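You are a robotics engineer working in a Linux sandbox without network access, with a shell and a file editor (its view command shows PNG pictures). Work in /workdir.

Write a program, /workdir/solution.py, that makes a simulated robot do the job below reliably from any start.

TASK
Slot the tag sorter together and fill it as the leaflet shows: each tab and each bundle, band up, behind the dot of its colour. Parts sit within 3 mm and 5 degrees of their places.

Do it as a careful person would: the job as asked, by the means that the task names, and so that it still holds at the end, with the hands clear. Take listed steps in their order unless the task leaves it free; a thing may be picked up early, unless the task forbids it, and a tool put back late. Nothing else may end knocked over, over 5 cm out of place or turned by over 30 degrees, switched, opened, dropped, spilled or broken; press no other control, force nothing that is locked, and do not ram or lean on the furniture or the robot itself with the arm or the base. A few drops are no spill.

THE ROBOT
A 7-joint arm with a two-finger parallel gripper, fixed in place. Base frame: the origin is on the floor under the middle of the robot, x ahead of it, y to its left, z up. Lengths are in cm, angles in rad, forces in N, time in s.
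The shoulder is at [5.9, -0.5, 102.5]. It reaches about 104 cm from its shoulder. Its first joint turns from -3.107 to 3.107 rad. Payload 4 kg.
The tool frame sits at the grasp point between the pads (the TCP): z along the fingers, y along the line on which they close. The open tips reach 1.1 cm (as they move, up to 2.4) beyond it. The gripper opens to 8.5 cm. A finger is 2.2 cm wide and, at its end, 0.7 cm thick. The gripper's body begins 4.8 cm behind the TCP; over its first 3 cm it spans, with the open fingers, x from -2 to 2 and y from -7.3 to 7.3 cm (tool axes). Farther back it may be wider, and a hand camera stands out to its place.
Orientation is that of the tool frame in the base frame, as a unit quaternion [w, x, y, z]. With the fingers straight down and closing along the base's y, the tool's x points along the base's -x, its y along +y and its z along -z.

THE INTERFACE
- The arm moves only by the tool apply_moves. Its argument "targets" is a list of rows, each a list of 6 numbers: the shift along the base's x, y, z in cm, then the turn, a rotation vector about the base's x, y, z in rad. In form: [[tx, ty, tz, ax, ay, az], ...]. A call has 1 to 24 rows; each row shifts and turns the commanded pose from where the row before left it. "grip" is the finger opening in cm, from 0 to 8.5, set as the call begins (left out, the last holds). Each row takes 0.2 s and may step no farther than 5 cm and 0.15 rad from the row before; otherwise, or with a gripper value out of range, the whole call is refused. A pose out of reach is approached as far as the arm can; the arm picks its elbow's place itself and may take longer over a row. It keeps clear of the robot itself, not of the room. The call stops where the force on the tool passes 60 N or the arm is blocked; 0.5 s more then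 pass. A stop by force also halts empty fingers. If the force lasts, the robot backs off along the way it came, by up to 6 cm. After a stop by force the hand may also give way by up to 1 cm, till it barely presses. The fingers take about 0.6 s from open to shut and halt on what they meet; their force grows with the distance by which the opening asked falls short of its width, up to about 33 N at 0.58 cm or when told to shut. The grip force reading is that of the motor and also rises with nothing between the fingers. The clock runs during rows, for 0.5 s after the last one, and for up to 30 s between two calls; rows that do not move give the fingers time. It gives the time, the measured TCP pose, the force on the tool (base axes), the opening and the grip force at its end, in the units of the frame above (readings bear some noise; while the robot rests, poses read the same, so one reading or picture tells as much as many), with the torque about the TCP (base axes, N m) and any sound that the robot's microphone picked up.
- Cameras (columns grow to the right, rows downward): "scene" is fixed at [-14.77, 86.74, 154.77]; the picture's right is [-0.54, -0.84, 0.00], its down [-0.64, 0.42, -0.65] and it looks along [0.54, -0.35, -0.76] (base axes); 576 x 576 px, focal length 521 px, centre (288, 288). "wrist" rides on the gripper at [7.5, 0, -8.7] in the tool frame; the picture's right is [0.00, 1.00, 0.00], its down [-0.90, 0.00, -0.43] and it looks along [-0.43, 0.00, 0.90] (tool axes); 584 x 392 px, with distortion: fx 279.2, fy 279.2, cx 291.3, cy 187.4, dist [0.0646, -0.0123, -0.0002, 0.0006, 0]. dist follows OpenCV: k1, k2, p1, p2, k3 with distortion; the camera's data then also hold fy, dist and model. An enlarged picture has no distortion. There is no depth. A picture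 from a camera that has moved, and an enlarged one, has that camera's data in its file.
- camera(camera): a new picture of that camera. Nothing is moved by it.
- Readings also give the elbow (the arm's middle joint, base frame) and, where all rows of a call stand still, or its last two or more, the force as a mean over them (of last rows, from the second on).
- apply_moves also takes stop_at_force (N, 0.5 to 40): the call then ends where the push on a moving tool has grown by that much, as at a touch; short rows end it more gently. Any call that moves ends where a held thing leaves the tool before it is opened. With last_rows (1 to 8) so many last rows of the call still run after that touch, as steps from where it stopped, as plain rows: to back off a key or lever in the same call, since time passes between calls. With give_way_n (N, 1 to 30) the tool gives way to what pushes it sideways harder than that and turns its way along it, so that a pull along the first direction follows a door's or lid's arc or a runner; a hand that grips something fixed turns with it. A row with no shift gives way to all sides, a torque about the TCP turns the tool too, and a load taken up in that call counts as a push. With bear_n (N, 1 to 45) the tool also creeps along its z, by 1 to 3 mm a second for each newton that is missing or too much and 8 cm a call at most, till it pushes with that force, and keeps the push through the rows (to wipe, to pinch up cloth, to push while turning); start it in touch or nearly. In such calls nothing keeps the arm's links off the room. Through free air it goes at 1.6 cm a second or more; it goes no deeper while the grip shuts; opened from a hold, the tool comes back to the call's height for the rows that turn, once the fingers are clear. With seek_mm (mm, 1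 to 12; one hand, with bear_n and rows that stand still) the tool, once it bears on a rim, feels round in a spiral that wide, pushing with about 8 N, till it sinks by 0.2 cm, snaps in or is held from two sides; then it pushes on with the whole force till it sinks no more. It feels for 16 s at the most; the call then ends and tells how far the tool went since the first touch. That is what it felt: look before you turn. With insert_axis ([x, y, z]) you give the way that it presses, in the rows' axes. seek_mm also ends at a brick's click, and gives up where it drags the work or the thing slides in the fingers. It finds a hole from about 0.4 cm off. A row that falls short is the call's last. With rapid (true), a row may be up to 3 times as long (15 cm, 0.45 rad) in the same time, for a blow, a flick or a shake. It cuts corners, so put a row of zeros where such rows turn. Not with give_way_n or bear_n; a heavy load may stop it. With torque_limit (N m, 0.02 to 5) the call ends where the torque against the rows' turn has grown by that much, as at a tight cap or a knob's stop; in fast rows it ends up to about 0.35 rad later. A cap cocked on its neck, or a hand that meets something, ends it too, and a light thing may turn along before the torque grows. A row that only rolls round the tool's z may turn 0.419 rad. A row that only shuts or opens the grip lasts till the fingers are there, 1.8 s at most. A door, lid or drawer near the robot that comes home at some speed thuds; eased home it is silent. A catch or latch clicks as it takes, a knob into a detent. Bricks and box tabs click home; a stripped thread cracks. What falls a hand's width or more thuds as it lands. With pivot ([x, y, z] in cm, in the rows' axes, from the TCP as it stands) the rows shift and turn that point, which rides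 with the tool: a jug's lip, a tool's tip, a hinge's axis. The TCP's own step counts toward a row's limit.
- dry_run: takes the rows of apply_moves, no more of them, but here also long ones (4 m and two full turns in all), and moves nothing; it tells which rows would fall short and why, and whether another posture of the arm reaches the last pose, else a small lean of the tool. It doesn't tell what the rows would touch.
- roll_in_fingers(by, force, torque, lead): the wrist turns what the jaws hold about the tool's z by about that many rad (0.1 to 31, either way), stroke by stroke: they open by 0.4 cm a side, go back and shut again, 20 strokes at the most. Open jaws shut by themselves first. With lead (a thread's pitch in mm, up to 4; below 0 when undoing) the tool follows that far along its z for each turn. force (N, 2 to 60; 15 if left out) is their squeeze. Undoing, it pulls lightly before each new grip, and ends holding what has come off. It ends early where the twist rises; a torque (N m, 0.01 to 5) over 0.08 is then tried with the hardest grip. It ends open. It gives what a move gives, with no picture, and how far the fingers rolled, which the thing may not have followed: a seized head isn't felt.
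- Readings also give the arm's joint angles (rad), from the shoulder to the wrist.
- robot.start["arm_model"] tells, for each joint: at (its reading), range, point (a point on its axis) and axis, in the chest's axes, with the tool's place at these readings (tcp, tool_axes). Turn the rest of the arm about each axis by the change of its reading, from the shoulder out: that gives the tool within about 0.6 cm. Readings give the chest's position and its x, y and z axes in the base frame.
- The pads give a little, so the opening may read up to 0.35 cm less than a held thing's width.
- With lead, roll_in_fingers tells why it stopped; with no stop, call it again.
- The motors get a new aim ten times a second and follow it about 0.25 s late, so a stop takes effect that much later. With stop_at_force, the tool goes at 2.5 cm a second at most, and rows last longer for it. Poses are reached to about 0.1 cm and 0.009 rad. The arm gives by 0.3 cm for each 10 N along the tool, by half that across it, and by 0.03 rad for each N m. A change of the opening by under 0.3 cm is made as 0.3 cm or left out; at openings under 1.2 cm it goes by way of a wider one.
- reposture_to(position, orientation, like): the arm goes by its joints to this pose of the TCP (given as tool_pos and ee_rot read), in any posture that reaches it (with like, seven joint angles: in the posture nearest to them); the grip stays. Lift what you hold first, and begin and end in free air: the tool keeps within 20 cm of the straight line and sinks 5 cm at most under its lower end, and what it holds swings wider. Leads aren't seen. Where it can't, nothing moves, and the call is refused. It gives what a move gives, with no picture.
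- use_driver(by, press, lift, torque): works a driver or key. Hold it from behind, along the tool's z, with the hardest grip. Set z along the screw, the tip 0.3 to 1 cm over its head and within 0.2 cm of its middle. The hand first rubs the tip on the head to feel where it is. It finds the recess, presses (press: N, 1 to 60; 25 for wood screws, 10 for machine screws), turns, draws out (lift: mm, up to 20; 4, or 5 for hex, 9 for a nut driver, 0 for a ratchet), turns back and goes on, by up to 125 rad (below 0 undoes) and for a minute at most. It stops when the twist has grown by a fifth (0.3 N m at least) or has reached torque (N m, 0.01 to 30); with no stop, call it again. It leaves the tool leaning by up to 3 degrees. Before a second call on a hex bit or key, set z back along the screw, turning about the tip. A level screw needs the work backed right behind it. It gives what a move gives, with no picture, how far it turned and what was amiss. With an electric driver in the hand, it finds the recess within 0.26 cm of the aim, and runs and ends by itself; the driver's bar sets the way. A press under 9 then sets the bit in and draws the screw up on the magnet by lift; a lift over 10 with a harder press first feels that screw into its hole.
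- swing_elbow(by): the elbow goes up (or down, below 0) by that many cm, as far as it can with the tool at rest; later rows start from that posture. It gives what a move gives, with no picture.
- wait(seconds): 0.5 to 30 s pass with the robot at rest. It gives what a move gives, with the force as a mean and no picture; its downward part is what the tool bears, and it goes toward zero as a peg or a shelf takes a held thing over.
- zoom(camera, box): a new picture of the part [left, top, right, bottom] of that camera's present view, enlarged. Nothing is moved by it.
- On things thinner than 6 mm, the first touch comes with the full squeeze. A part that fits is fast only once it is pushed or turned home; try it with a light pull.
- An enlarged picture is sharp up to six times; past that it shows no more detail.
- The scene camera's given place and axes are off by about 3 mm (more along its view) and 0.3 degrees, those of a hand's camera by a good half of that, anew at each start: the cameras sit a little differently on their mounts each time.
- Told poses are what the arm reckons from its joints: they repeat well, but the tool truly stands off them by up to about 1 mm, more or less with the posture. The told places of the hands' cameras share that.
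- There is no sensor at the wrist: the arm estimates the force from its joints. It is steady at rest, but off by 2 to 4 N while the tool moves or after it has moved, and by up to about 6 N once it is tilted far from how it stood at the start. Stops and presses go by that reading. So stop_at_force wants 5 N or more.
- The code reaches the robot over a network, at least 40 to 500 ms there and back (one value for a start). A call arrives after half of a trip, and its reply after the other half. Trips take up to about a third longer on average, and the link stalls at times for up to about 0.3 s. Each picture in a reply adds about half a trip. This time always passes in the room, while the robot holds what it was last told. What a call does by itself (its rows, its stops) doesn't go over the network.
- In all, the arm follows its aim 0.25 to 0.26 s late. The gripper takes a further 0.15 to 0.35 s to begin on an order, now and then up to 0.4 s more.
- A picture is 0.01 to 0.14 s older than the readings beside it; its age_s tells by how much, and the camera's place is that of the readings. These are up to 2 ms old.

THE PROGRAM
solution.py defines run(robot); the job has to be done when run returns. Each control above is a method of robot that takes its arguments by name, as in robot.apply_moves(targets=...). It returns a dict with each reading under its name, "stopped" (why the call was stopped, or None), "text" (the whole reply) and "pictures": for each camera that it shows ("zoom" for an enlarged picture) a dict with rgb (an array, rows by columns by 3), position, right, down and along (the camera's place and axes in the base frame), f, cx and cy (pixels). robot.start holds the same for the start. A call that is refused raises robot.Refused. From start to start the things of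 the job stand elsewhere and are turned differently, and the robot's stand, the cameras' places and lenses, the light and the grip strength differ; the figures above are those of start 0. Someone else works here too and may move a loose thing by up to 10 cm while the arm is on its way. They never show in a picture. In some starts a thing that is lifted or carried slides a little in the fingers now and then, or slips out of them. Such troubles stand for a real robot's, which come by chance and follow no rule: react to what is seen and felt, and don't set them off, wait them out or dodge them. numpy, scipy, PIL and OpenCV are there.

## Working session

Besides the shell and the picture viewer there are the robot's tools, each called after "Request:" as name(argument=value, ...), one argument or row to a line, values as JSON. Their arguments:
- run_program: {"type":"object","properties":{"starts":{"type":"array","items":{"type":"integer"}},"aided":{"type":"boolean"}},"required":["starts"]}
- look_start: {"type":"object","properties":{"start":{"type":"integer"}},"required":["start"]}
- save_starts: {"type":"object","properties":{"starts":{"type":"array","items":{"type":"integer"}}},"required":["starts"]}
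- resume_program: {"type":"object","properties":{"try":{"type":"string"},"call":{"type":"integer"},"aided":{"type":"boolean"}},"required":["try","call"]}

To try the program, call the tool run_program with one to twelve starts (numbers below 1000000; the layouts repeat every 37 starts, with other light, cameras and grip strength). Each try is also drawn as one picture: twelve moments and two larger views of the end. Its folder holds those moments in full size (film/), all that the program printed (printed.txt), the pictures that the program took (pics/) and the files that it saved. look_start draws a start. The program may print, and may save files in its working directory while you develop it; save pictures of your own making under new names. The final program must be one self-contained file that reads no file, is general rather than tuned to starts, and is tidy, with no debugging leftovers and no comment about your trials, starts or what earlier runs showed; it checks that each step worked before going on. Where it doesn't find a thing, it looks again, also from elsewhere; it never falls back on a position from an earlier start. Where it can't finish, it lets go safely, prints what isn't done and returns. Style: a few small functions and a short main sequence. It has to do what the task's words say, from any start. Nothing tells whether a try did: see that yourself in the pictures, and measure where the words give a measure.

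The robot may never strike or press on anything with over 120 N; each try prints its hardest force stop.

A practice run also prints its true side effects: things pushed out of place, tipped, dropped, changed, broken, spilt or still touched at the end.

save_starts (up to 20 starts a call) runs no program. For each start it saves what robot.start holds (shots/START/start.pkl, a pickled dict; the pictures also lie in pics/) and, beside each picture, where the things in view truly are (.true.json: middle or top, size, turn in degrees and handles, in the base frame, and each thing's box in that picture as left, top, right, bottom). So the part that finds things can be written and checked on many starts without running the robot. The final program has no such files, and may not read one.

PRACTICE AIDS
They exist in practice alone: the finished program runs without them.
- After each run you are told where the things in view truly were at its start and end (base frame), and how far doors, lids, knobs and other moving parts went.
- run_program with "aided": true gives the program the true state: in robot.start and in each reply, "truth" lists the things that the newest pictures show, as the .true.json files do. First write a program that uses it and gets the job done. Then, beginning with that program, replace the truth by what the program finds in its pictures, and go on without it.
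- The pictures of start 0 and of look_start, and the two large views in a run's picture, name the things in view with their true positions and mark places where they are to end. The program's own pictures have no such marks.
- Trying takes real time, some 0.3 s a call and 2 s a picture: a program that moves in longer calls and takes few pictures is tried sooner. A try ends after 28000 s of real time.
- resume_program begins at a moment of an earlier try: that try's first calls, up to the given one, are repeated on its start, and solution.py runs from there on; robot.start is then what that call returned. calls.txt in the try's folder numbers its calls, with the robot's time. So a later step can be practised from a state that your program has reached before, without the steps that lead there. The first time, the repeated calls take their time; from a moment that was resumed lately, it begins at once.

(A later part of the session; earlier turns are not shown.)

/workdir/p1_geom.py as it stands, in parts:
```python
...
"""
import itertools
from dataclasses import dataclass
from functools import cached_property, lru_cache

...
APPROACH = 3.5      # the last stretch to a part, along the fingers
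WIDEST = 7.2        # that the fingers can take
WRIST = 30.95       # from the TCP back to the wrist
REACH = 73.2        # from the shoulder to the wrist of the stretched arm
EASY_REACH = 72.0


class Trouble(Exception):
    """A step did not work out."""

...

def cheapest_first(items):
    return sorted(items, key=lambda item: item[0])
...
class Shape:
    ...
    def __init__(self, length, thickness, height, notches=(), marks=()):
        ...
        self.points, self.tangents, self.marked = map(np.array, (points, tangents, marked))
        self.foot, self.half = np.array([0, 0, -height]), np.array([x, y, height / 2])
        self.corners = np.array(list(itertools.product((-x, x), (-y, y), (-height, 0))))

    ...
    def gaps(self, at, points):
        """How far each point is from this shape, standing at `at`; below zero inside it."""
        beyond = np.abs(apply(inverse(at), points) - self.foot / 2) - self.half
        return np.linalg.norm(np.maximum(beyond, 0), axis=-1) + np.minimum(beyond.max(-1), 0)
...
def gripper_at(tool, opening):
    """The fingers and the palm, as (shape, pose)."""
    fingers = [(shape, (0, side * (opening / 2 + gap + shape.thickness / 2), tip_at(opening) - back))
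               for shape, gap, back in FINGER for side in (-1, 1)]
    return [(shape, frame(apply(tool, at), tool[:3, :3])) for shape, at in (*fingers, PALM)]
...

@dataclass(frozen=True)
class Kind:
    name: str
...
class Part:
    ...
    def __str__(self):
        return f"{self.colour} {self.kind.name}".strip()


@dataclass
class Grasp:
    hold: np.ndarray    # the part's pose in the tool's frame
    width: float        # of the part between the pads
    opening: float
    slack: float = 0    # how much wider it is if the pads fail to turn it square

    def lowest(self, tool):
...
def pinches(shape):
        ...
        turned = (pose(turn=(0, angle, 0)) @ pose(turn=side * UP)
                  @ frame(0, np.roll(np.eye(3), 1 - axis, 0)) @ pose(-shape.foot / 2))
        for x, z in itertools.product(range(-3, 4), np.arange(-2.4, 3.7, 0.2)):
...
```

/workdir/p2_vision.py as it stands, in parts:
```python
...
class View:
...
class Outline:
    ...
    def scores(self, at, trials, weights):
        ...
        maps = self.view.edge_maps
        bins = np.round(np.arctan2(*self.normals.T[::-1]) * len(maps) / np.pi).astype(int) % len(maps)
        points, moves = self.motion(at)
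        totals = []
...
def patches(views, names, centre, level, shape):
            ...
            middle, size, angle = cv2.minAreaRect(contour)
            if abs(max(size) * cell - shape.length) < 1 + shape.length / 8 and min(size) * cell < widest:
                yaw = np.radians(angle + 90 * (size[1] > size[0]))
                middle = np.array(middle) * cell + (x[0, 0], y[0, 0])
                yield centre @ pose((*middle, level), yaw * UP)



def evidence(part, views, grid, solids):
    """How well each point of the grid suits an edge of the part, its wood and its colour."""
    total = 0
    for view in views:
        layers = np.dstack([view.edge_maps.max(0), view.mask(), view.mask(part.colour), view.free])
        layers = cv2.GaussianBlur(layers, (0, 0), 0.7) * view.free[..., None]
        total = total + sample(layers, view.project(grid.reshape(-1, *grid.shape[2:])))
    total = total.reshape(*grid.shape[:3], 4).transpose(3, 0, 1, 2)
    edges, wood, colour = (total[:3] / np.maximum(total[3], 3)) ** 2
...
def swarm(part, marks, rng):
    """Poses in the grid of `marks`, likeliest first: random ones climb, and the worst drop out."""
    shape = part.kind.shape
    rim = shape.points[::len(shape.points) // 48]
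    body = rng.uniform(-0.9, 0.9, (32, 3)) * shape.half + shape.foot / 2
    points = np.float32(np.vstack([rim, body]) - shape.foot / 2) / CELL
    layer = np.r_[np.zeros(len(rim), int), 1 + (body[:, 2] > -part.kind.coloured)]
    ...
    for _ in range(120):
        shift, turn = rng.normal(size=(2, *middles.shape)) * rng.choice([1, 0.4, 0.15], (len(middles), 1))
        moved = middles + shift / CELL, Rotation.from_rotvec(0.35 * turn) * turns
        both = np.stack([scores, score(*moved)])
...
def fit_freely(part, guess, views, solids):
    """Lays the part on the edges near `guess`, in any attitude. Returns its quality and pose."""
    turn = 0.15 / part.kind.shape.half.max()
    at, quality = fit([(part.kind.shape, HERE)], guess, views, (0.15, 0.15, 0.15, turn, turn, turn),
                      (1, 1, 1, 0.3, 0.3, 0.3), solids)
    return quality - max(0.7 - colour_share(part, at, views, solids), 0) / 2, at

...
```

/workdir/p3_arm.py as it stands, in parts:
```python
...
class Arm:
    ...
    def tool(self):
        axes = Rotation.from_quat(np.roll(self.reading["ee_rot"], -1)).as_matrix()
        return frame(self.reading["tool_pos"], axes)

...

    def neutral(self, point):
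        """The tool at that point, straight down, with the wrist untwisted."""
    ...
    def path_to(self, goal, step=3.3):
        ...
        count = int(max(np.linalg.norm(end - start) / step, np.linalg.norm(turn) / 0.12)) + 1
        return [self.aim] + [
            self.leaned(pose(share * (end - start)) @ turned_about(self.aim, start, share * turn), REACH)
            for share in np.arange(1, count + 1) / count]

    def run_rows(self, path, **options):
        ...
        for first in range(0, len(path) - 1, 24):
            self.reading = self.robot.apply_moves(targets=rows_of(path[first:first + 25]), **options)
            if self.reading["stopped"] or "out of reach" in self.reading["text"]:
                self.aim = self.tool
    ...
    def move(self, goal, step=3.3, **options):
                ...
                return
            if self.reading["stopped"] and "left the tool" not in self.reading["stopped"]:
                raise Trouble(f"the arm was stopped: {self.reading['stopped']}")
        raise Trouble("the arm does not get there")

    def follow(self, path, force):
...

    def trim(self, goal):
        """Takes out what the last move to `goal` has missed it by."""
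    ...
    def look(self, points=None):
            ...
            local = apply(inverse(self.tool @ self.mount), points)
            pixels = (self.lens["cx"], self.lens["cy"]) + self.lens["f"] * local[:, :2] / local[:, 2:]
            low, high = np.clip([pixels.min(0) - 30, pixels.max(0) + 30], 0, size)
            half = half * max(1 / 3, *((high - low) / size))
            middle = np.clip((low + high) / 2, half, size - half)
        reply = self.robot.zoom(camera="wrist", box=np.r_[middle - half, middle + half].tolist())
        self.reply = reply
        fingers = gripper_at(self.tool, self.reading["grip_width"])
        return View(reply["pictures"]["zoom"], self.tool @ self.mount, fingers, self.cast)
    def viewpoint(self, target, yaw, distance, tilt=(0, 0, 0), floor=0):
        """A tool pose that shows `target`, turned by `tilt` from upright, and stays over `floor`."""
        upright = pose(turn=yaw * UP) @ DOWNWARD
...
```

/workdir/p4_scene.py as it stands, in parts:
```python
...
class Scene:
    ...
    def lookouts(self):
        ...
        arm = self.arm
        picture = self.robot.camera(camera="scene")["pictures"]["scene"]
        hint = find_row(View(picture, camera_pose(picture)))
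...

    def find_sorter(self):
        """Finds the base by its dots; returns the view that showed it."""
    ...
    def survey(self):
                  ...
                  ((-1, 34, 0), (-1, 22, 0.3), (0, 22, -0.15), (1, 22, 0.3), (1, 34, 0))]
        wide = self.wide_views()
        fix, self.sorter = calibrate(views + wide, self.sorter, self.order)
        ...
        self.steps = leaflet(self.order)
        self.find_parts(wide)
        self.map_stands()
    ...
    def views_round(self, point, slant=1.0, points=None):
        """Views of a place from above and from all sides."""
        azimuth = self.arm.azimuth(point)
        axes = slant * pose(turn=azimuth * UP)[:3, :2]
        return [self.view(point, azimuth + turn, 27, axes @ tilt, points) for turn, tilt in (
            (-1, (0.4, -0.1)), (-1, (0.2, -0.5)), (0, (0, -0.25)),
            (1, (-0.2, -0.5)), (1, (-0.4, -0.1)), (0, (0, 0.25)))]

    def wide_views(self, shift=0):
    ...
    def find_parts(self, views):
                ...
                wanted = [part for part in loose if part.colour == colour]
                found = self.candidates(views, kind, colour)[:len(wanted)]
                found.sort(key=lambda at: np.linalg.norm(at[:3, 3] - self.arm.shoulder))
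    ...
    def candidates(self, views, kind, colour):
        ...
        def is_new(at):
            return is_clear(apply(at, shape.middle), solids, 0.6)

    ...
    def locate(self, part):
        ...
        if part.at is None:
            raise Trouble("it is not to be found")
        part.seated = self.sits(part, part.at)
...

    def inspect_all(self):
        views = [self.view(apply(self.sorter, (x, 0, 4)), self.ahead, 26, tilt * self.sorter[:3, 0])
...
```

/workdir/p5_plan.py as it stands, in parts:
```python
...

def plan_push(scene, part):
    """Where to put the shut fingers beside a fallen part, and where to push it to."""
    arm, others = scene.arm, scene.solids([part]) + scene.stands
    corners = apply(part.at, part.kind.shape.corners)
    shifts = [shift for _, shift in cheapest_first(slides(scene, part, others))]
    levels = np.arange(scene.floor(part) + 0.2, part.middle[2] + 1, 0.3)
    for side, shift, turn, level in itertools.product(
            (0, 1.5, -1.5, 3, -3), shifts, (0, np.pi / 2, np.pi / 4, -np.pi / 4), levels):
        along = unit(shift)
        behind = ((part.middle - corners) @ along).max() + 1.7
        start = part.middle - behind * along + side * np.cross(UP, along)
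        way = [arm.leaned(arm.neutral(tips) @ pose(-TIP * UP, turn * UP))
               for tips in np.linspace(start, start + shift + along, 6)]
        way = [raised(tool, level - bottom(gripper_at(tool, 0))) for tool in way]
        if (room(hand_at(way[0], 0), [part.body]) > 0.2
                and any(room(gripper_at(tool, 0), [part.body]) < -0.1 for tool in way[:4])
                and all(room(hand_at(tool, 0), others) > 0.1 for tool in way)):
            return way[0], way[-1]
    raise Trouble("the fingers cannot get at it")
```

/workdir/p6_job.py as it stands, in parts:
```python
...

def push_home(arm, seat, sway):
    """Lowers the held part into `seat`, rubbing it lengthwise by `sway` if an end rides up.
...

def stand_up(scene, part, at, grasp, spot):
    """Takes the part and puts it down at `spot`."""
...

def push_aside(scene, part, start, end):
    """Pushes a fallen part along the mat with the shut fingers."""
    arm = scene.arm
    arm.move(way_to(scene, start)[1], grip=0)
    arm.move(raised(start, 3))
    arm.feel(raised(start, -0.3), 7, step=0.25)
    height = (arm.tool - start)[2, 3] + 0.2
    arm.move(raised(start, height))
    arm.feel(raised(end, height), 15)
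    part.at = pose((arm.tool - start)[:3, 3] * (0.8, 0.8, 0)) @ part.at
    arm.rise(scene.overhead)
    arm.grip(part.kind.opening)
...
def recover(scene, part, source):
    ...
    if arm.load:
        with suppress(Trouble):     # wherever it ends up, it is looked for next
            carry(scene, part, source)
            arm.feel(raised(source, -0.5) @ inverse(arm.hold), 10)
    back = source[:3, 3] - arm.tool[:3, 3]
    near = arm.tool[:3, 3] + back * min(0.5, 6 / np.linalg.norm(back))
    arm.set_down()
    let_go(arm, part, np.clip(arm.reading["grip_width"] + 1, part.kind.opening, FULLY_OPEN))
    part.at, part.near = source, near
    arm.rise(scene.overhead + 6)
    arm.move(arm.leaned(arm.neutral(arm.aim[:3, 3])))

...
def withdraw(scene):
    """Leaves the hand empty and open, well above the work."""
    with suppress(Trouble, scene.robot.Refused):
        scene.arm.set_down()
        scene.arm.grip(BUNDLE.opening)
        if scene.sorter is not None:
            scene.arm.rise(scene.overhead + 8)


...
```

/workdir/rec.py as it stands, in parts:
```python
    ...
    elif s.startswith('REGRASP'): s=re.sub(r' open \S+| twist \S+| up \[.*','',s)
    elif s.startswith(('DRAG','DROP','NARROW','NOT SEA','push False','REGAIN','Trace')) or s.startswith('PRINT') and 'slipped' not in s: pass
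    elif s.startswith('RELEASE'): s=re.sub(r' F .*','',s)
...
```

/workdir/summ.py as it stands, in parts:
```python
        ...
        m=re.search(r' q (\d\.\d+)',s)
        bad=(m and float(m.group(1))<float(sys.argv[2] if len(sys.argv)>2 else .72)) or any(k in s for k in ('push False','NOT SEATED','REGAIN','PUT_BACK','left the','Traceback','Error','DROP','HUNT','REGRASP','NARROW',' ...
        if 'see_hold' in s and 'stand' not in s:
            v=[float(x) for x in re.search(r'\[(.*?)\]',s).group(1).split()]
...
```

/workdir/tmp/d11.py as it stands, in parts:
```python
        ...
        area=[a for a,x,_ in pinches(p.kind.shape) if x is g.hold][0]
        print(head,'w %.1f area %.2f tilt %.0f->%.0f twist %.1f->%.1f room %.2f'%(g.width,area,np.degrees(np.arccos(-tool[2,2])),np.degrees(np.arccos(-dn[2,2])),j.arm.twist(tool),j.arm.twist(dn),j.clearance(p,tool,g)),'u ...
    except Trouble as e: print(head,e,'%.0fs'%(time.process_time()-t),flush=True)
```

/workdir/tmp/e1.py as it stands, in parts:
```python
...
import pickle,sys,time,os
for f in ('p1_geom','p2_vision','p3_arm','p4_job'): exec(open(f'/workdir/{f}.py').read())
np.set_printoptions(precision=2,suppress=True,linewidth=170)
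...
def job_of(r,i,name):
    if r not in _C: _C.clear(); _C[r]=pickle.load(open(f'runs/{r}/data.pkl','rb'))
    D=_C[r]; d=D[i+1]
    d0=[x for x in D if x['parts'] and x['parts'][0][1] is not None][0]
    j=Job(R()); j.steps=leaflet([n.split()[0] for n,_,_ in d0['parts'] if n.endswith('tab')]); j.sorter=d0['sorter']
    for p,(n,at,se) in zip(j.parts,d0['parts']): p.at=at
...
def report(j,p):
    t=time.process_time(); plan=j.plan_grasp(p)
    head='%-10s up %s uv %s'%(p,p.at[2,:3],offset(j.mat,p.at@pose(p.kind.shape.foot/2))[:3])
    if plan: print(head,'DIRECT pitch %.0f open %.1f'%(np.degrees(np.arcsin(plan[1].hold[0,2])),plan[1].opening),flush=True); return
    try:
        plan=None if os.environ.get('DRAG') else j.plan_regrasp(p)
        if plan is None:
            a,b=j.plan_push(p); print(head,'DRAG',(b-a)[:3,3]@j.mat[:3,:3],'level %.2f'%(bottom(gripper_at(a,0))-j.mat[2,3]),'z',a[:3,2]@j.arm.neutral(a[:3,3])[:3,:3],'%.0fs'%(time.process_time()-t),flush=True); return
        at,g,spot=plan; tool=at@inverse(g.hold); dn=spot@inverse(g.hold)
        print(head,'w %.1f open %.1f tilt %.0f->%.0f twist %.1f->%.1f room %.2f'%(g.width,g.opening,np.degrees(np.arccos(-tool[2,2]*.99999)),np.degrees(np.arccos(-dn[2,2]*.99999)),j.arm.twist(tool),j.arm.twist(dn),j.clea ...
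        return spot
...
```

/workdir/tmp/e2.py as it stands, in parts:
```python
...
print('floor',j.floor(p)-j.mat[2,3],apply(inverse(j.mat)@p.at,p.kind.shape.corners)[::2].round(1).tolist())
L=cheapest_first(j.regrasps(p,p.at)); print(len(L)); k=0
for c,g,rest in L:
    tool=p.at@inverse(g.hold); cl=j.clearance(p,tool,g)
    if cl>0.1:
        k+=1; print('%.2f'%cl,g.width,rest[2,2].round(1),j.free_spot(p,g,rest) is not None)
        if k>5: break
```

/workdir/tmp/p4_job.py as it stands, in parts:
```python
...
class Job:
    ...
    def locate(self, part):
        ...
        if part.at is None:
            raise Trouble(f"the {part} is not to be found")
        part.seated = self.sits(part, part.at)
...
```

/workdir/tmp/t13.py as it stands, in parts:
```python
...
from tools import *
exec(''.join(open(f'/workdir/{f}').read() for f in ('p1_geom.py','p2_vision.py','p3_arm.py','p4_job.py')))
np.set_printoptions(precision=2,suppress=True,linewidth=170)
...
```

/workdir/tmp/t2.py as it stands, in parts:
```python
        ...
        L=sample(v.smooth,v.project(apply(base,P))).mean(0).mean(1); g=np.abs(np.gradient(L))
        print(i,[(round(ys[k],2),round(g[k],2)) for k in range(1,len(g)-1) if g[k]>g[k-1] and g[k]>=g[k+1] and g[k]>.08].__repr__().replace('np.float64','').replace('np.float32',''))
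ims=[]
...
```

```bash
cd /workdir && python3 - <<'E'
import re
def sub(f,a,b,n=1):
    s=open(f).read(); assert s.count(a)>=1,(f,a); assert n==0 or s.count(a)==n,(f,a,s.count(a)); open(f,'w').write(s.replace(a,b))
g='p1_geom.py'
sub(g,'import itertools\n','import itertools\nfrom contextlib import suppress\n')
sub(g,'WIDEST = 7.2        # that the fingers can take\n','FULLY_OPEN = 8.5\nWIDEST = 7.2        # that the fingers can take\n')
sub(g,'EASY_REACH = 72.0\n','EASY_REACH = 72.0\nOUTSTRETCHED = 48   # from the shoulder to a hand that is well clear of the body\nTRIES = 12          # at one part, in one round\nROUNDS = 4          # through the leaflet\n')
sub(g,'def cheapest_first(items):','def is_upright(at):\n    return at[2, 2] > 0.98\n\n\ndef cheapest_first(items):')
sub(g,"        self.foot, self.half = np.array([0, 0, -height]), np.array([x, y, height / 2])\n","        self.foot, self.middle, self.half = -height * UP, -height / 2 * UP, np.array([x, y, height / 2])\n")
sub(g,"        self.foot, self.middle, self.half = -height * UP, -height / 2 * UP, np.array([x, y, height / 2])\n","        self.foot, self.middle = -height * UP, -height / 2 * UP\n        self.half = np.array([x, y, height / 2])\n")
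sub(g,'self.foot / 2','self.middle'); sub(g,'shape.foot / 2','shape.middle',0)
sub('p2_vision.py','shape.foot / 2','shape.middle',0)
sub(g,'@dataclass(frozen=True)\nclass Kind','def is_clear(point, blocks, margin):\n    return all(shape.distance(at, [point]) > margin for shape, at in blocks)\n\n\n@dataclass(frozen=True)\nclass Kind')
sub(g,'''        return f"{self.colour} {self.kind.name}".strip()
''','''        return f"{self.colour} {self.kind.name}".strip()

    @property
    def body(self):
        return self.kind.shape, self.at

    @property
    def middle(self):
        return apply(self.at, self.kind.shape.middle)
''')
sub(g,'''    fingers = [(shape, (0, side * (opening / 2 + gap + shape.thickness / 2), tip_at(opening) - back))
''','''    tip, half = tip_at(opening), opening / 2
    fingers = [(shape, (0, side * (half + gap + shape.thickness / 2), tip - back))
''')
v='p2_vision.py'
sub(v,'''        bins = np.round(np.arctan2(*self.normals.T[::-1]) * len(maps) / np.pi).astype(int) % len(maps)
''','''        directions = np.arctan2(*self.normals.T[::-1]) / np.pi
        bins = np.round(directions * len(maps)).astype(int) % len(maps)
''')
sub(v,'''            if abs(max(size) * cell - shape.length) < 1 + shape.length / 8 and min(size) * cell < widest:
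''','''            width, length = cell * np.sort(size)
            if abs(length - shape.length) < 1 + shape.length / 8 and width < widest:
''')
sub(v,'''yaw * UP)



def evidence''','''yaw * UP)


def has_colour(part, at, view):
    """Whether the view shows the part's colour along its top, were it at `at`."""
    top = apply(at, np.outer(np.linspace(-1, 1, 9), (1.2, 0, 0)))
    return sample(view.mask(part.colour), view.project(top)).mean() > 0.3


# ---------------------------------------------------- seeing a fallen part

def evidence''')
sub(v,'''        shift, turn = rng.normal(size=(2, *middles.shape)) * rng.choice([1, 0.4, 0.15], (len(middles), 1))
''','''        strides = rng.choice([1, 0.4, 0.15], (len(middles), 1))
        shift, turn = strides * rng.normal(size=(2, *middles.shape))
''')
sub(v,'''    turn = 0.15 / part.kind.shape.half.max()
    at, quality = fit([(part.kind.shape, HERE)], guess, views, (0.15, 0.15, 0.15, turn, turn, turn),
                      (1, 1, 1, 0.3, 0.3, 0.3), solids)
''','''    shape = part.kind.shape
    span, spread = np.repeat([0.15, 0.15 / shape.half.max()], 3), np.repeat([1, 0.3], 3)
    at, quality = fit([(shape, HERE)], guess, views, span, spread, solids)
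''')
s=open(v).read()
if not s.endswith('\n'): open(v,'w').write(s+'\n')
a='p3_arm.py'
sub(a,'''        return [self.aim] + [
            self.leaned(pose(share * (end - start)) @ turned_about(self.aim, start, share * turn), REACH)
            for share in np.arange(1, count + 1) / count]
''','''        path = [pose(share * (end - start)) @ turned_about(self.aim, start, share * turn)
                for share in np.arange(1, count + 1) / count]
        return [self.aim] + [self.leaned(tool, REACH) for tool in path]
''')
sub(a,'''            self.reading = self.robot.apply_moves(targets=rows_of(path[first:first + 25]), **options)
''','''            rows = rows_of(path[first:first + 25])
            self.reading = self.robot.apply_moves(targets=rows, **options)
''')
sub(a,'''            if self.reading["stopped"] and "left the tool" not in self.reading["stopped"]:
                raise Trouble(f"the arm was stopped: {self.reading['stopped']}")
        raise Trouble("the arm does not get there")
''','''            stopped = self.reading["stopped"]
            if stopped and "robot's body" in stopped:
                self.feel(self.leaned(pose(6 * self.outward() + UP) @ self.aim), 10)
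            elif stopped and "left the tool" not in stopped:
                raise Trouble(f"the arm was stopped: {stopped}")
        raise Trouble("the arm does not get there")

    def rise(self, height):
        """Lifts the lowest point of the hand, or of what it holds, straight up to `height`."""
        missing = height - apply(self.aim, self.lowest)[2]
        if missing > 0.3:
            self.move(self.leaned(raised(self.aim, missing)))

    def untwist(self):
        """Turns the wrist to the middle of its range, out where the arm is clear of the body."""
        missing = OUTSTRETCHED - (self.aim[:3, 3] - self.shoulder) @ self.outward()
        self.move(self.leaned(pose(max(missing, 0) * self.outward()) @ self.aim), grip=TAB.opening)
        twist = self.reading["joint angles"][6]
        for _ in range(2):
            self.move(turned_about(self.aim, self.aim[:3, 3], -twist / 2 * UP))

    def unwind(self, work):
        """If the empty arm has wound itself up, takes it to its plain posture high over `work`."""
        _, _, roll, _, _, bend, _ = self.reading["joint angles"]
        if self.load or (bend > -0.1 and abs(roll) < 1.7):
            return
        azimuth, height = self.azimuth(work), work[2] + 30
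        post = pose((*self.shoulder[:2], height), azimuth * UP)
        goal = self.neutral(apply(post, (OUTSTRETCHED, 0, 0)))
        self.run_rows(self.path_to(raised(self.aim, max(height - self.aim[2, 3], 0))))
        with suppress(self.robot.Refused):
            self.reading = self.robot.reposture_to(
                position=goal[:3, 3].tolist(), like=[azimuth, 0.5, 0, 1.5, 0, 1.2, 0],
                orientation=np.roll(Rotation.from_matrix(goal[:3, :3]).as_quat(), 1).tolist())
        self.aim = self.tool
''')
sub(a,'''    def neutral(self, point):''','''    def outward(self):
        return unit((self.aim[:3, 3] - self.shoulder) * (1, 1, 0))

    def neutral(self, point):''')
sub(a,'''    def trim(self, goal):''','''    def set_down(self):
        """Lowers what the hand holds until it stands on something."""
        if self.load:
            self.feel(raised(self.aim, -25), 8)

    def trim(self, goal):''')
sub(a,'''            pixels = (self.lens["cx"], self.lens["cy"]) + self.lens["f"] * local[:, :2] / local[:, 2:]
''','''            centre = self.lens["cx"], self.lens["cy"]
            pixels = centre + self.lens["f"] * local[:, :2] / local[:, 2:]
''')
sub(a,'''        reply = self.robot.zoom(camera="wrist", box=np.r_[middle - half, middle + half].tolist())
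        self.reply = reply
''','''        reply = self.robot.zoom(camera="wrist", box=np.r_[middle - half, middle + half].tolist())
''')
sub(a,'''"""A tool pose that shows `target`, turned by `tilt` from upright, and stays over `floor`."""''','''"""A tool pose over `floor` that shows `target`, turned by `tilt` from upright."""''')
s4='p4_scene.py'
sub(s4,'''        """Views of a place from above and from all sides."""
        azimuth = self.arm.azimuth(point)
        axes = slant * pose(turn=azimuth * UP)[:3, :2]
        return [self.view(point, azimuth + turn, 27, axes @ tilt, points) for turn, tilt in (
            (-1, (0.4, -0.1)), (-1, (0.2, -0.5)), (0, (0, -0.25)),
            (1, (-0.2, -0.5)), (1, (-0.4, -0.1)), (0, (0, 0.25)))]
''','''        """Views of a place from all sides; from the robot's side no lower than the wrist bends."""
        azimuth = self.arm.azimuth(point)
        axes = pose(turn=azimuth * UP)[:3, :2]
        stations = ((-1, 0.4, -0.1), (-1, 0.2, -0.5), (0, 0, -0.25),
                    (1, -0.2, -0.5), (1, -0.4, -0.1), (0, 0, 0.25))
        return [self.view(point, azimuth + turn, 27,
                          axes @ (slant * roll, max(slant * pitch, -0.5)), points)
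                for turn, roll, pitch in stations]
''')
sub(s4,'raise Trouble("it is not to be found")','raise Trouble(f"the {part} is not to be found")')
j='p6_job.py'
sub(j,'''        with suppress(Trouble):     # wherever it ends up, it is looked for next
            carry(scene, part, source)
            arm.feel(raised(source, -0.5) @ inverse(arm.hold), 10)
    back = source[:3, 3] - arm.tool[:3, 3]
    near = arm.tool[:3, 3] + back * min(0.5, 6 / np.linalg.norm(back))
    arm.set_down()
    let_go(arm, part, np.clip(arm.reading["grip_width"] + 1, part.kind.opening, FULLY_OPEN))
    part.at, part.near = source, near
''','''        try:
            carry(scene, part, source)
            arm.feel(raised(source, -0.5) @ inverse(arm.hold), 10)
        except Trouble:
            arm.set_down()
    back = source[:3, 3] - arm.tool[:3, 3]
    part.at, part.near = source, arm.tool[:3, 3] + back * min(0.5, 6 / np.linalg.norm(back))
    let_go(arm, part, min(max(arm.reading["grip_width"] + 1, part.kind.opening), FULLY_OPEN))
''')
sub(j,'''    with suppress(Trouble, scene.robot.Refused):
        scene.arm.set_down()
        scene.arm.grip(BUNDLE.opening)
        if scene.sorter is not None:
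            scene.arm.rise(scene.overhead + 8)
''','''    arm = scene.arm
    with suppress(Trouble, scene.robot.Refused):
        arm.set_down()
    arm.load = None
    arm.grip(max(arm.reading["grip_width"], BUNDLE.opening))
    if scene.sorter is not None:
        with suppress(Trouble, scene.robot.Refused):
            arm.rise(scene.overhead + 8)
''')
sub(j,'arm.grip(max(arm.reading["grip_width"], BUNDLE.opening))','arm.grip(min(arm.reading["grip_width"] + 1.5, FULLY_OPEN))')
E
cat > build.sh <<'E'
#!/bin/sh
cd /workdir
cat p1_geom.py p2_vision.py p3_arm.py p4_scene.py p5_plan.py p6_job.py > solution.py
[ -n "$1" ] && cat dev_tail.py >> solution.py
[ "$1" = drop ] && cat dev_drop.py >> solution.py
python3 -c "import ast;ast.parse(open('solution.py').read())" && wc -l solution.py
E
./build.sh; awk 'length>100{print FILENAME": "FNR": "length}' p[1-6]_*.py; python3 -m pyflakes solution.py 2>&1 | head; grep -n "foot / 2" solution.py
```

```text
1617 solution.py
python3.13: No module named pyflakes
```

```bash
cd /workdir && cat > dev_tail.py <<'E'


# ======================= DEV LOGGING (not in the final program)
import pickle, functools, traceback, time as _t
np.set_printoptions(precision=2, suppress=True, linewidth=200)
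_LOG = open('log.txt', 'w'); _D = []; _J = [None]; _stack = []; _Z = [None]
def _log(*a):
    print('%6.1f' % _J[0].arm.reading['time_s'] if _J[0] else '', ' ' * len(_stack), *a, file=_LOG, flush=True)
def _d6(a, b):
    o = offset(a, b); return np.r_[o[:3], np.degrees(o[3:])]
def _wrap(cls, name, after=None, before=False):
    f = getattr(cls, name) if cls else globals()[name]
    @functools.wraps(f)
    def g(self, *a, **k):
        if before: _log(name.upper(), *[x for x in a if isinstance(x, Part)])
        _stack.append(name)
        try: r = f(self, *a, **k)
        finally: _stack.pop()
        if after: after(self, r, *a, **k)
        return r
    if cls: setattr(cls, name, g)
    else: globals()[name] = g
class _Proxy:
    def __init__(s, r): s._r = r
    def __getattr__(s, n): return getattr(s._r, n)
    def zoom(s, **k): _Z[0] = s._r.zoom(**k); return _Z[0]
    def reposture_to(s, **k):
        q = _J[0].arm.reading['joint angles']
        try: r = s._r.reposture_to(**k)
        except Exception as e: _log('UNWIND refused', q, e); raise
        _log('UNWIND', q, r['joint angles'], r['stopped']); return r
_init = Scene.__init__
def _i(self, robot): _init(self, _Proxy(robot)); _J[0] = self
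Scene.__init__ = _i
def _look(self, v, *a):
    r = self.reading; p = dict(_Z[0]['pictures']['zoom']); p['rgb'] = cv2.imencode('.png', np.asarray(p['rgb']))[1]; j = _J[0]
    _D.append(dict(tag='/'.join(_stack), pic=p, tool=self.tool, mount=self.mount, cast=v.cast, width=r['grip_width'], truth=_Z[0].get('truth'), t=r['time_s'],
                   q=r['joint angles'], elbow=r['elbow'], hold=self.hold if self.load else None, sorter=j.sorter, parts=[(str(q), q.at, q.seated) for q in j.parts]))
_wrap(Arm, 'look', _look)
_fit = fit
def fit(pieces, start, views, span, spread, *a, **k):
    at, q = _fit(pieces, start, views, span, spread, *a, **k)
    if 'candidates' not in _stack and 'hunt' not in _stack: _log('fit', _stack[-1], 'pic', len(_D) - 1, _d6(start, at), 'q %.2f' % q)
    return at, q
def _rows(self, ok, path, **o):
    r = self.reading
    if not ok or np.abs(offset(path[-1], self.tool)[:3]).max() > .2:
        t = [l for l in r['text'].split('\n') if 'reach' in l]
        _log('rows', _stack[-2:], str(r['stopped'])[:40], t[0][:90] if t else '', 'left', _d6(self.tool, path[-1])[:3], 'F', r['force'], 'w', r['grip_width'], *(['q', r['joint angles'], 'elbow', r['elbow'], 'tcp', r['tool_pos'], str(r['stopped'])[15:90]] if r['stopped'] and 'force' not in r['stopped'] else []))
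_wrap(Arm, 'run_rows', _rows)
_wrap(Arm, 'trim', lambda s, r, goal: _log('trim', _d6(goal, s.tool)))
def _truth(self):
    T = self.reading.get('truth')
    if not T or not self.load: return ''
    at = self.tool @ self.hold; c = apply(at, self.load.middle)
    x = min((x for x in T if 'centre' in x), key=lambda x: np.linalg.norm(x['centre'] - c))
    return ('truth', x['name'], (x['centre'] - c) @ at[:3, :3], x.get('tilt'))
_wrap(None, 'push_home', lambda arm, ok, seat, **k: _log('push', ok, _d6(seat, arm.tool @ arm.hold), *_truth(arm)))
_wrap(None, 'see_hold', lambda arm, r, *a: _log('hold', *_truth(arm)) if _truth(arm) else None)
_wrap(None, 'take', lambda s, r, p, *a: _log('took', 'w', s.arm.reading['grip_width'], 'pitch %.0f' % np.degrees(np.arcsin(s.arm.hold[0, 2])), 'roll %.1f' % np.degrees(np.arcsin(s.arm.tool[2, 1])), *_truth(s.arm)))
_wrap(Scene, 'survey', lambda s, r: _log('mount', _d6(MOUNT, s.arm.mount), 'sorter', s.sorter[:3, 3], '%.2f' % np.degrees(yaw_of(s.sorter)), s.order, 'cast', s.arm.cast))
_wrap(Scene, 'find_parts', lambda s, r, v: _log('found', *['%s(%.1f,%.1f,%.1f)' % (str(p)[:3], *offset(s.sorter, p.at)[:3]) if p.at is not None else 'NO ' + str(p) for p in s.parts if not p.seated]))
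_wrap(Scene, 'confirm', lambda s, r, p, v: None if p.seated else _log('NOT SEATED', p, None if p.at is None else _d6(s.goal(p), p.at)))
def _where(s, p, at): return '' if at is None else 'uvz %s up %s' % (offset(s.mat, at @ pose(p.kind.shape.middle))[:3], at[2, :3])
_Q = [[], []]
_wrap(Scene, 'hunt', lambda s, r, p, pt: _log('HUNT', p, 'at', apply(inverse(s.mat), pt)[:2], 'pic', len(_D) - 1, '->', _where(s, p, r), 'wide', _Q[0], 'last', np.array(_Q[1][-(4 if p.kind is TAB else 2):])))
_ff = find_fallen; _ms = marks_share
def find_fallen(*a):
    r = _ff(*a); _Q[0] = np.array([q for q, _ in r[:3]]); return r
def marks_share(*a):
    r = _ms(*a); _Q[1].append(r); return r
def _pr(s, r, p):
    if r is None: return _log('REGRASP none')
    at, g, spot = r; t = at @ inverse(g.hold); d = spot @ inverse(g.hold)
    _log('REGRASP w %.1f open %.1f skew %.1f tilt %.0f->%.0f twist %.1f->%.1f' % (g.width, g.opening, np.linalg.norm(offset(at, p.at)[3:]), np.degrees(np.arccos(-t[2, 2])), np.degrees(np.arccos(-d[2, 2])), s.arm.twist(t), s.arm.twist(d)), 'area %.2f' % [a for a, h, _ in pinches(p.kind.shape) if h is g.hold][0], 'to', _where(s, p, spot))
_wrap(None, 'plan_regrasp', _pr)
_wrap(None, 'plan_grasp', lambda s, r, p: _log('NARROW', r[1].opening) if r and r[1].opening != p.kind.opening else None)
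_wrap(Arm, 'reaches', lambda s, r, p: None if r else _log('dry no'))
_wrap(None, 'stand_up', before=True); _wrap(None, 'free')
_wrap(None, 'push_aside', lambda s, r, p, a, b: _log('DRAG', p, 'tilt %.0f' % np.degrees(np.arccos(-a[2, 2] * .99999)), 'to', _where(s, p, p.at)))
_g = Arm.grip
def _grip(s, o):
    _g(s, o)
    if o == 0 and 'stand_up' in _stack: _log('GRIP', s.reading['grip_width'])
Arm.grip = _grip
_lg = let_go
def let_go(arm, part, o):
    if 'stand_up' in _stack: _log('RELEASE', *_truth(arm), 'F', arm.reading['force'])
    _lg(arm, part, o)
for _n in ('regain', 'inspect_all', 'wide_views', 'find_sorter'): _wrap(Scene, _n, before=True)
for _n in ('install', 'recover'): _wrap(None, _n, before=True)
for _n in ('measure', 'track', 'candidates', 'inspect'): _wrap(Scene, _n)
for _n in ('carry', 'line_up', 'let_go', 'fit_in'): _wrap(None, _n)
for _n in ('move', 'feel'): _wrap(Arm, _n)
_print = print
def print(*a, **k):
    _print(*a, **k)
    if 'file' not in k: _log('PRINT', *a)
_run = run
def run(robot):
    t = _t.process_time()
    try: _run(robot)
    except Exception: _log(traceback.format_exc()); raise
    finally:
        _log('cpu %.0f s, %d pictures' % (_t.process_time() - t, len(_D))); pickle.dump(_D, open('data.pkl', 'wb'))
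E
cat > dev_drop.py <<'E'

# ======================= DEV: injected drops
_P = dict(wall=0.0, divider=0.25, tab=0.4, bundle=0.3)
_rng = [None]; _dropped = set(); _carry = carry
def carry(self, part, goal):
    arm = self.arm
    if _rng[0] is None: _rng[0] = np.random.default_rng(int(abs(self.sorter[0, 3] * 1e6)) % 100000)
    rng = _rng[0]
    if part in _dropped or _stack[-1] != 'fit_in' or rng.random() > _P[part.kind.name]: return _carry(self, part, goal)
    _dropped.add(part); moves = []; move = Arm.move; aim = arm.aim
    def fake(s, g, **k): moves.extend(s.path_to(g, 0.5)[1:]); s.aim = g
    Arm.move = fake; _carry(self, part, goal); Arm.move = move; arm.aim = aim
    up = sum(np.linalg.norm((m - aim)[:2, 3]) < 0.3 for m in moves)
    n = min(int(rng.uniform(0.6 * up, up + 24)), len(moves) - 1)
    if n > up: arm.move(moves[up])
    t = moves[n]; t = arm.leaned(turned_about(t, apply(t, arm.lowest), (*rng.normal(0, 0.08, 2), 0)), REACH)
    arm.move(t); _log('DROP', part, 'at', offset(self.sorter, arm.tool @ arm.hold)[:3])
    arm.grip(part.kind.shape.thickness + 1.2); arm.run_rows(arm.path_to(moves[min(n + 8, len(moves) - 1)], 3.3), grip=0); arm.grip(0)
    arm.check_hold()
E
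sed -i "s/('p1_geom','p2_vision','p3_arm','p4_job')/('p1_geom','p2_vision','p3_arm','p4_scene','p5_plan','p6_job')/; s/Job(R())/Scene(R())/; s/j\.plan_grasp(p)/plan_grasp(j,p)/; s/j\.plan_regrasp(p)/plan_regrasp(j,p)/; s/j\.plan_push(p)/plan_push(j,p)/; s/j\.clearance(p,/clearance(j,p,/" tmp/e1.py
sed -i "s/j\.regrasps(p,/regrasps(j,p,/; s/j\.clearance(p,/clearance(j,p,/; s/j\.free_spot(p,/free_spot(j,p,/" tmp/e2.py
sed -i "s/'DRAG','DROP'/'DRAG','UNWIND','DROP'/" rec.py
grep -n "p4_job\|Job" dev.py summ.py tmp/d10.py | head; (DRAG=1 timeout 550 python3 tmp/e1.py 022_start35:283:divider 022_start30:381:divider &  DRAG=1 timeout 550 python3 tmp/e1.py 022_start31:387:divider; wait)
```

```text
divider    up [0.   0.92 0.4 ] uv [-23.18  -1.46   1.47] the fingers cannot get at it 3s
divider    up [-0.    1.    0.01] uv [-23.72   3.46   0.17] the fingers cannot get at it 6s
divider    up [0.   0.59 0.81] uv [-11.99   0.12   4.19] the fingers cannot get at it 4s
```

```bash
cd /workdir && cat > tmp/e3.py <<'E'
__name__='x'; exec(open('tmp/e1.py').read())
for a in sys.argv[1:]:
    r,i,n=a.split(':'); j,p=job_of(r,int(i),n); others=j.solids([p])+j.stands
    print(a,'corners',apply(inverse(j.mat)@p.at,p.kind.shape.corners)[[0,1,4,5]].round(1).tolist())
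    print('near',[(s.length,s.height,offset(j.mat,at)[:2].round(1).tolist(),round(room([p.body],[(s,at)]),2)) for s,at in others if room([p.body],[(s,at)])<2.5])
    print('slides',[(s@j.mat[:3,:2]).round(1).tolist() for c,s in cheapest_first(slides(j,p,others))])
E
python3 tmp/e3.py 022_start35:283:divider 022_start31:387:divider 022_start30:381:divider | sed 's/np.float64//g'
```

```text
022_start35:283:divider corners [[-20.9, -0.0, -0.0], [-19.7, 5.5, -0.0], [-27.7, 1.4, -0.1], [-26.6, 6.9, -0.0]]
near [(39, 1.8, [0.0, 0.0], (0.34)), (36, 5, [0.0, 1.9], (2.45)), (7, 1.2, [-24.8, -0.7], (0.07))]
slides [[-4.2, 4.2], [-2.3, 5.5], [-5.5, 2.3], [0.0, 6.0], [-1.1, 2.8], [-2.1, 2.1], [0.0, 3.0], [-2.8, 1.1], [-6.0, 0.0], [1.1, 2.8], [-3.0, 0.0]]
022_start31:387:divider corners [[-19.7, -3.9, 0.2], [-19.7, 1.2, 2.4], [-26.7, -3.9, 0.2], [-26.7, 1.2, 2.4]]
near [(39, 1.8, [-0.1, 0.4], (0.07)), (36, 5, [-0.1, -1.5], (1.57)), (36, 5, [-0.1, 2.3], (1.89)), (7, 1.2, [-24.8, -5.1], (0.29)), (7, 1.2, [-24.8, -0.7], (0.07))]
slides [[-6.0, 0.0], [-3.0, 0.0]]
022_start30:381:divider corners [[-8.5, -1.4, 1.8], [-8.5, 1.9, 6.3], [-15.5, -1.4, 1.8], [-15.5, 1.9, 6.3]]
near [(39, 1.8, [0.0, 0.0], (0.01)), (36, 5, [0.0, -1.9], (-0.01)), (36, 5, [0.0, 1.9], (0.02)), (7, 5.6, [-16.5, 0.0], (0.77))]
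slides [[6.0, -0.0], [3.0, -0.0]]
```

```bash
cd /workdir && python3 - <<'E'
s=open('p5_plan.py').read()
i=s.index('def plan_push')
s=s[:i]+'''def plan_push(scene, part):
    """Where to put the shut fingers beside a fallen part, and where to push it to."""
    arm, others = scene.arm, scene.solids([part]) + scene.stands
    shifts = [shift for _, shift in cheapest_first(slides(scene, part, others))]
    levels = np.arange(scene.floor(part) + 0.2, part.middle[2] + 1, 0.3)
    for side, shift, turn, level, gap in itertools.product(
            (0, 1.5, -1.5, 3, -3, 4, -4), shifts, np.radians((0, 90, 45, -45)), levels, (1.7, 1.2)):
        line = ((*part.middle[:2], level) + side * np.cross(UP, unit(shift))
                + np.outer(np.arange(-8, 0, 0.1), unit(shift)))
        start = line[np.argmax(part.kind.shape.gaps(part.at, line) < gap)]
        way = [arm.leaned(arm.neutral(tips) @ pose(-TIP * UP, turn * UP))
               for tips in np.linspace(start, start + shift + 0.5 * gap * unit(shift), 6)]
        way = [raised(tool, level - bottom(gripper_at(tool, 0))) for tool in way]
        if (room(hand_at(way[0], 0), [part.body]) > 0.15
                and any(room(gripper_at(tool, 0), [part.body]) < -0.1 for tool in way[:4])
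                and all(room(hand_at(tool, 0), others) > 0.1 for tool in way)):
            return way[0], way[-1]
    raise Trouble("the fingers cannot get at it")
'''
open('p5_plan.py','w').write(s)
E
sed -i "s/print(head,'DRAG',(b-a)/print(head,'DRAG from',offset(j.mat,a@pose(TIP*UP))[:2],(b-a)/" tmp/e1.py
(DRAG=1 timeout 550 python3 tmp/e1.py 022_start35:283:divider 022_start30:381:divider &  DRAG=1 timeout 550 python3 tmp/e1.py 022_start31:387:divider; wait)
```

```text
divider    up [0.   0.92 0.4 ] uv [-23.18  -1.46   1.47] the fingers cannot get at it 5s
divider    up [-0.    1.    0.01] uv [-23.72   3.46   0.17] DRAG from [-28.9    1.39] [1.45 3.18 0.06] level 0.20 z [0.08 0.   1.  ] 14s
divider    up [0.   0.59 0.81] uv [-11.99   0.12   4.19] the fingers cannot get at it 15s
```

```bash
cd /workdir && awk 'length>100{print FILENAME": "FNR": "length}' p[1-6]_*.py; python3 - <<'E'
s=open('p5_plan.py').read()
a='''    for side, shift, turn, level, gap in itertools.product(
            (0, 1.5, -1.5, 3, -3, 4, -4), shifts, np.radians((0, 90, 45, -45)), levels, (1.7, 1.2)):
'''
b='''    sides, turns = (0, 1.5, -1.5, 3, -3, 4, -4), np.radians((0, 90, 45, -45))
    for side, shift, turn, level, gap in itertools.product(sides, shifts, turns, levels, (1.7, 1.2)):
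'''
b='''    sides, turns, gaps = (0, 1.5, -1.5, 3, -3, 4, -4), np.radians((0, 90, 45, -45)), (1.7, 1.2)
    for side, shift, turn, level, gap in itertools.product(sides, shifts, turns, levels, gaps):
'''
assert a in s; open('p5_plan.py','w').write(s.replace(a,b))
E
./build.sh dev; cat summ.py
```

```text
1721 solution.py
import sys,re,glob
# python3 summ.py RUNNO : anomalies of each try
for d in sorted(glob.glob(f'/workdir/runs/{sys.argv[1]}*'),key=lambda s:int(re.sub(r'\D','',s.split('start')[-1]) or 0)):
    try: L=open(d+'/log.txt').read().split('\n')
    except Exception: print(d,'no log'); continue
    print('==',d.split('/')[-1],[l for l in L if l][-1].strip())
    cur='';n=0;seen=set()
    for l in L:
        s=re.sub(r'\s+',' ',l.strip())
        if 'INSTALL' in s: cur=s.split('INSTALL')[1].strip(); continue
        m=re.search(r' q (\d\.\d+)',s)
        bad=(m and float(m.group(1))<float(sys.argv[2] if len(sys.argv)>2 else .72)) or any(k in s for k in ('push False','NOT SEATED','REGAIN','PUT_BACK','left the','Traceback','Error','DROP','HUNT','REGRASP','NARROW','RELEASE')) or ('PRINT' in s and 'is built' not in s) or ('found' in s and 'NO ' in s)
        if 'see_hold' in s and 'stand' not in s:
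            v=[float(x) for x in re.search(r'\[(.*?)\]',s).group(1).split()]
            bad=bad or abs(v[2]-.7)>.35
        if 'found' in s and 'NO ' in s: s=s.split(' found')[0]+' missing '+' '.join(re.findall(r'NO (\w+ ?(?:tab|bundle)?)',s))
        if bad:
            n+=1
            if n<=int(sys.argv[3] if len(sys.argv)>3 else 14): print('  ',cur,'|',s[:175])
    if n>14: print('   ... total',n)
```

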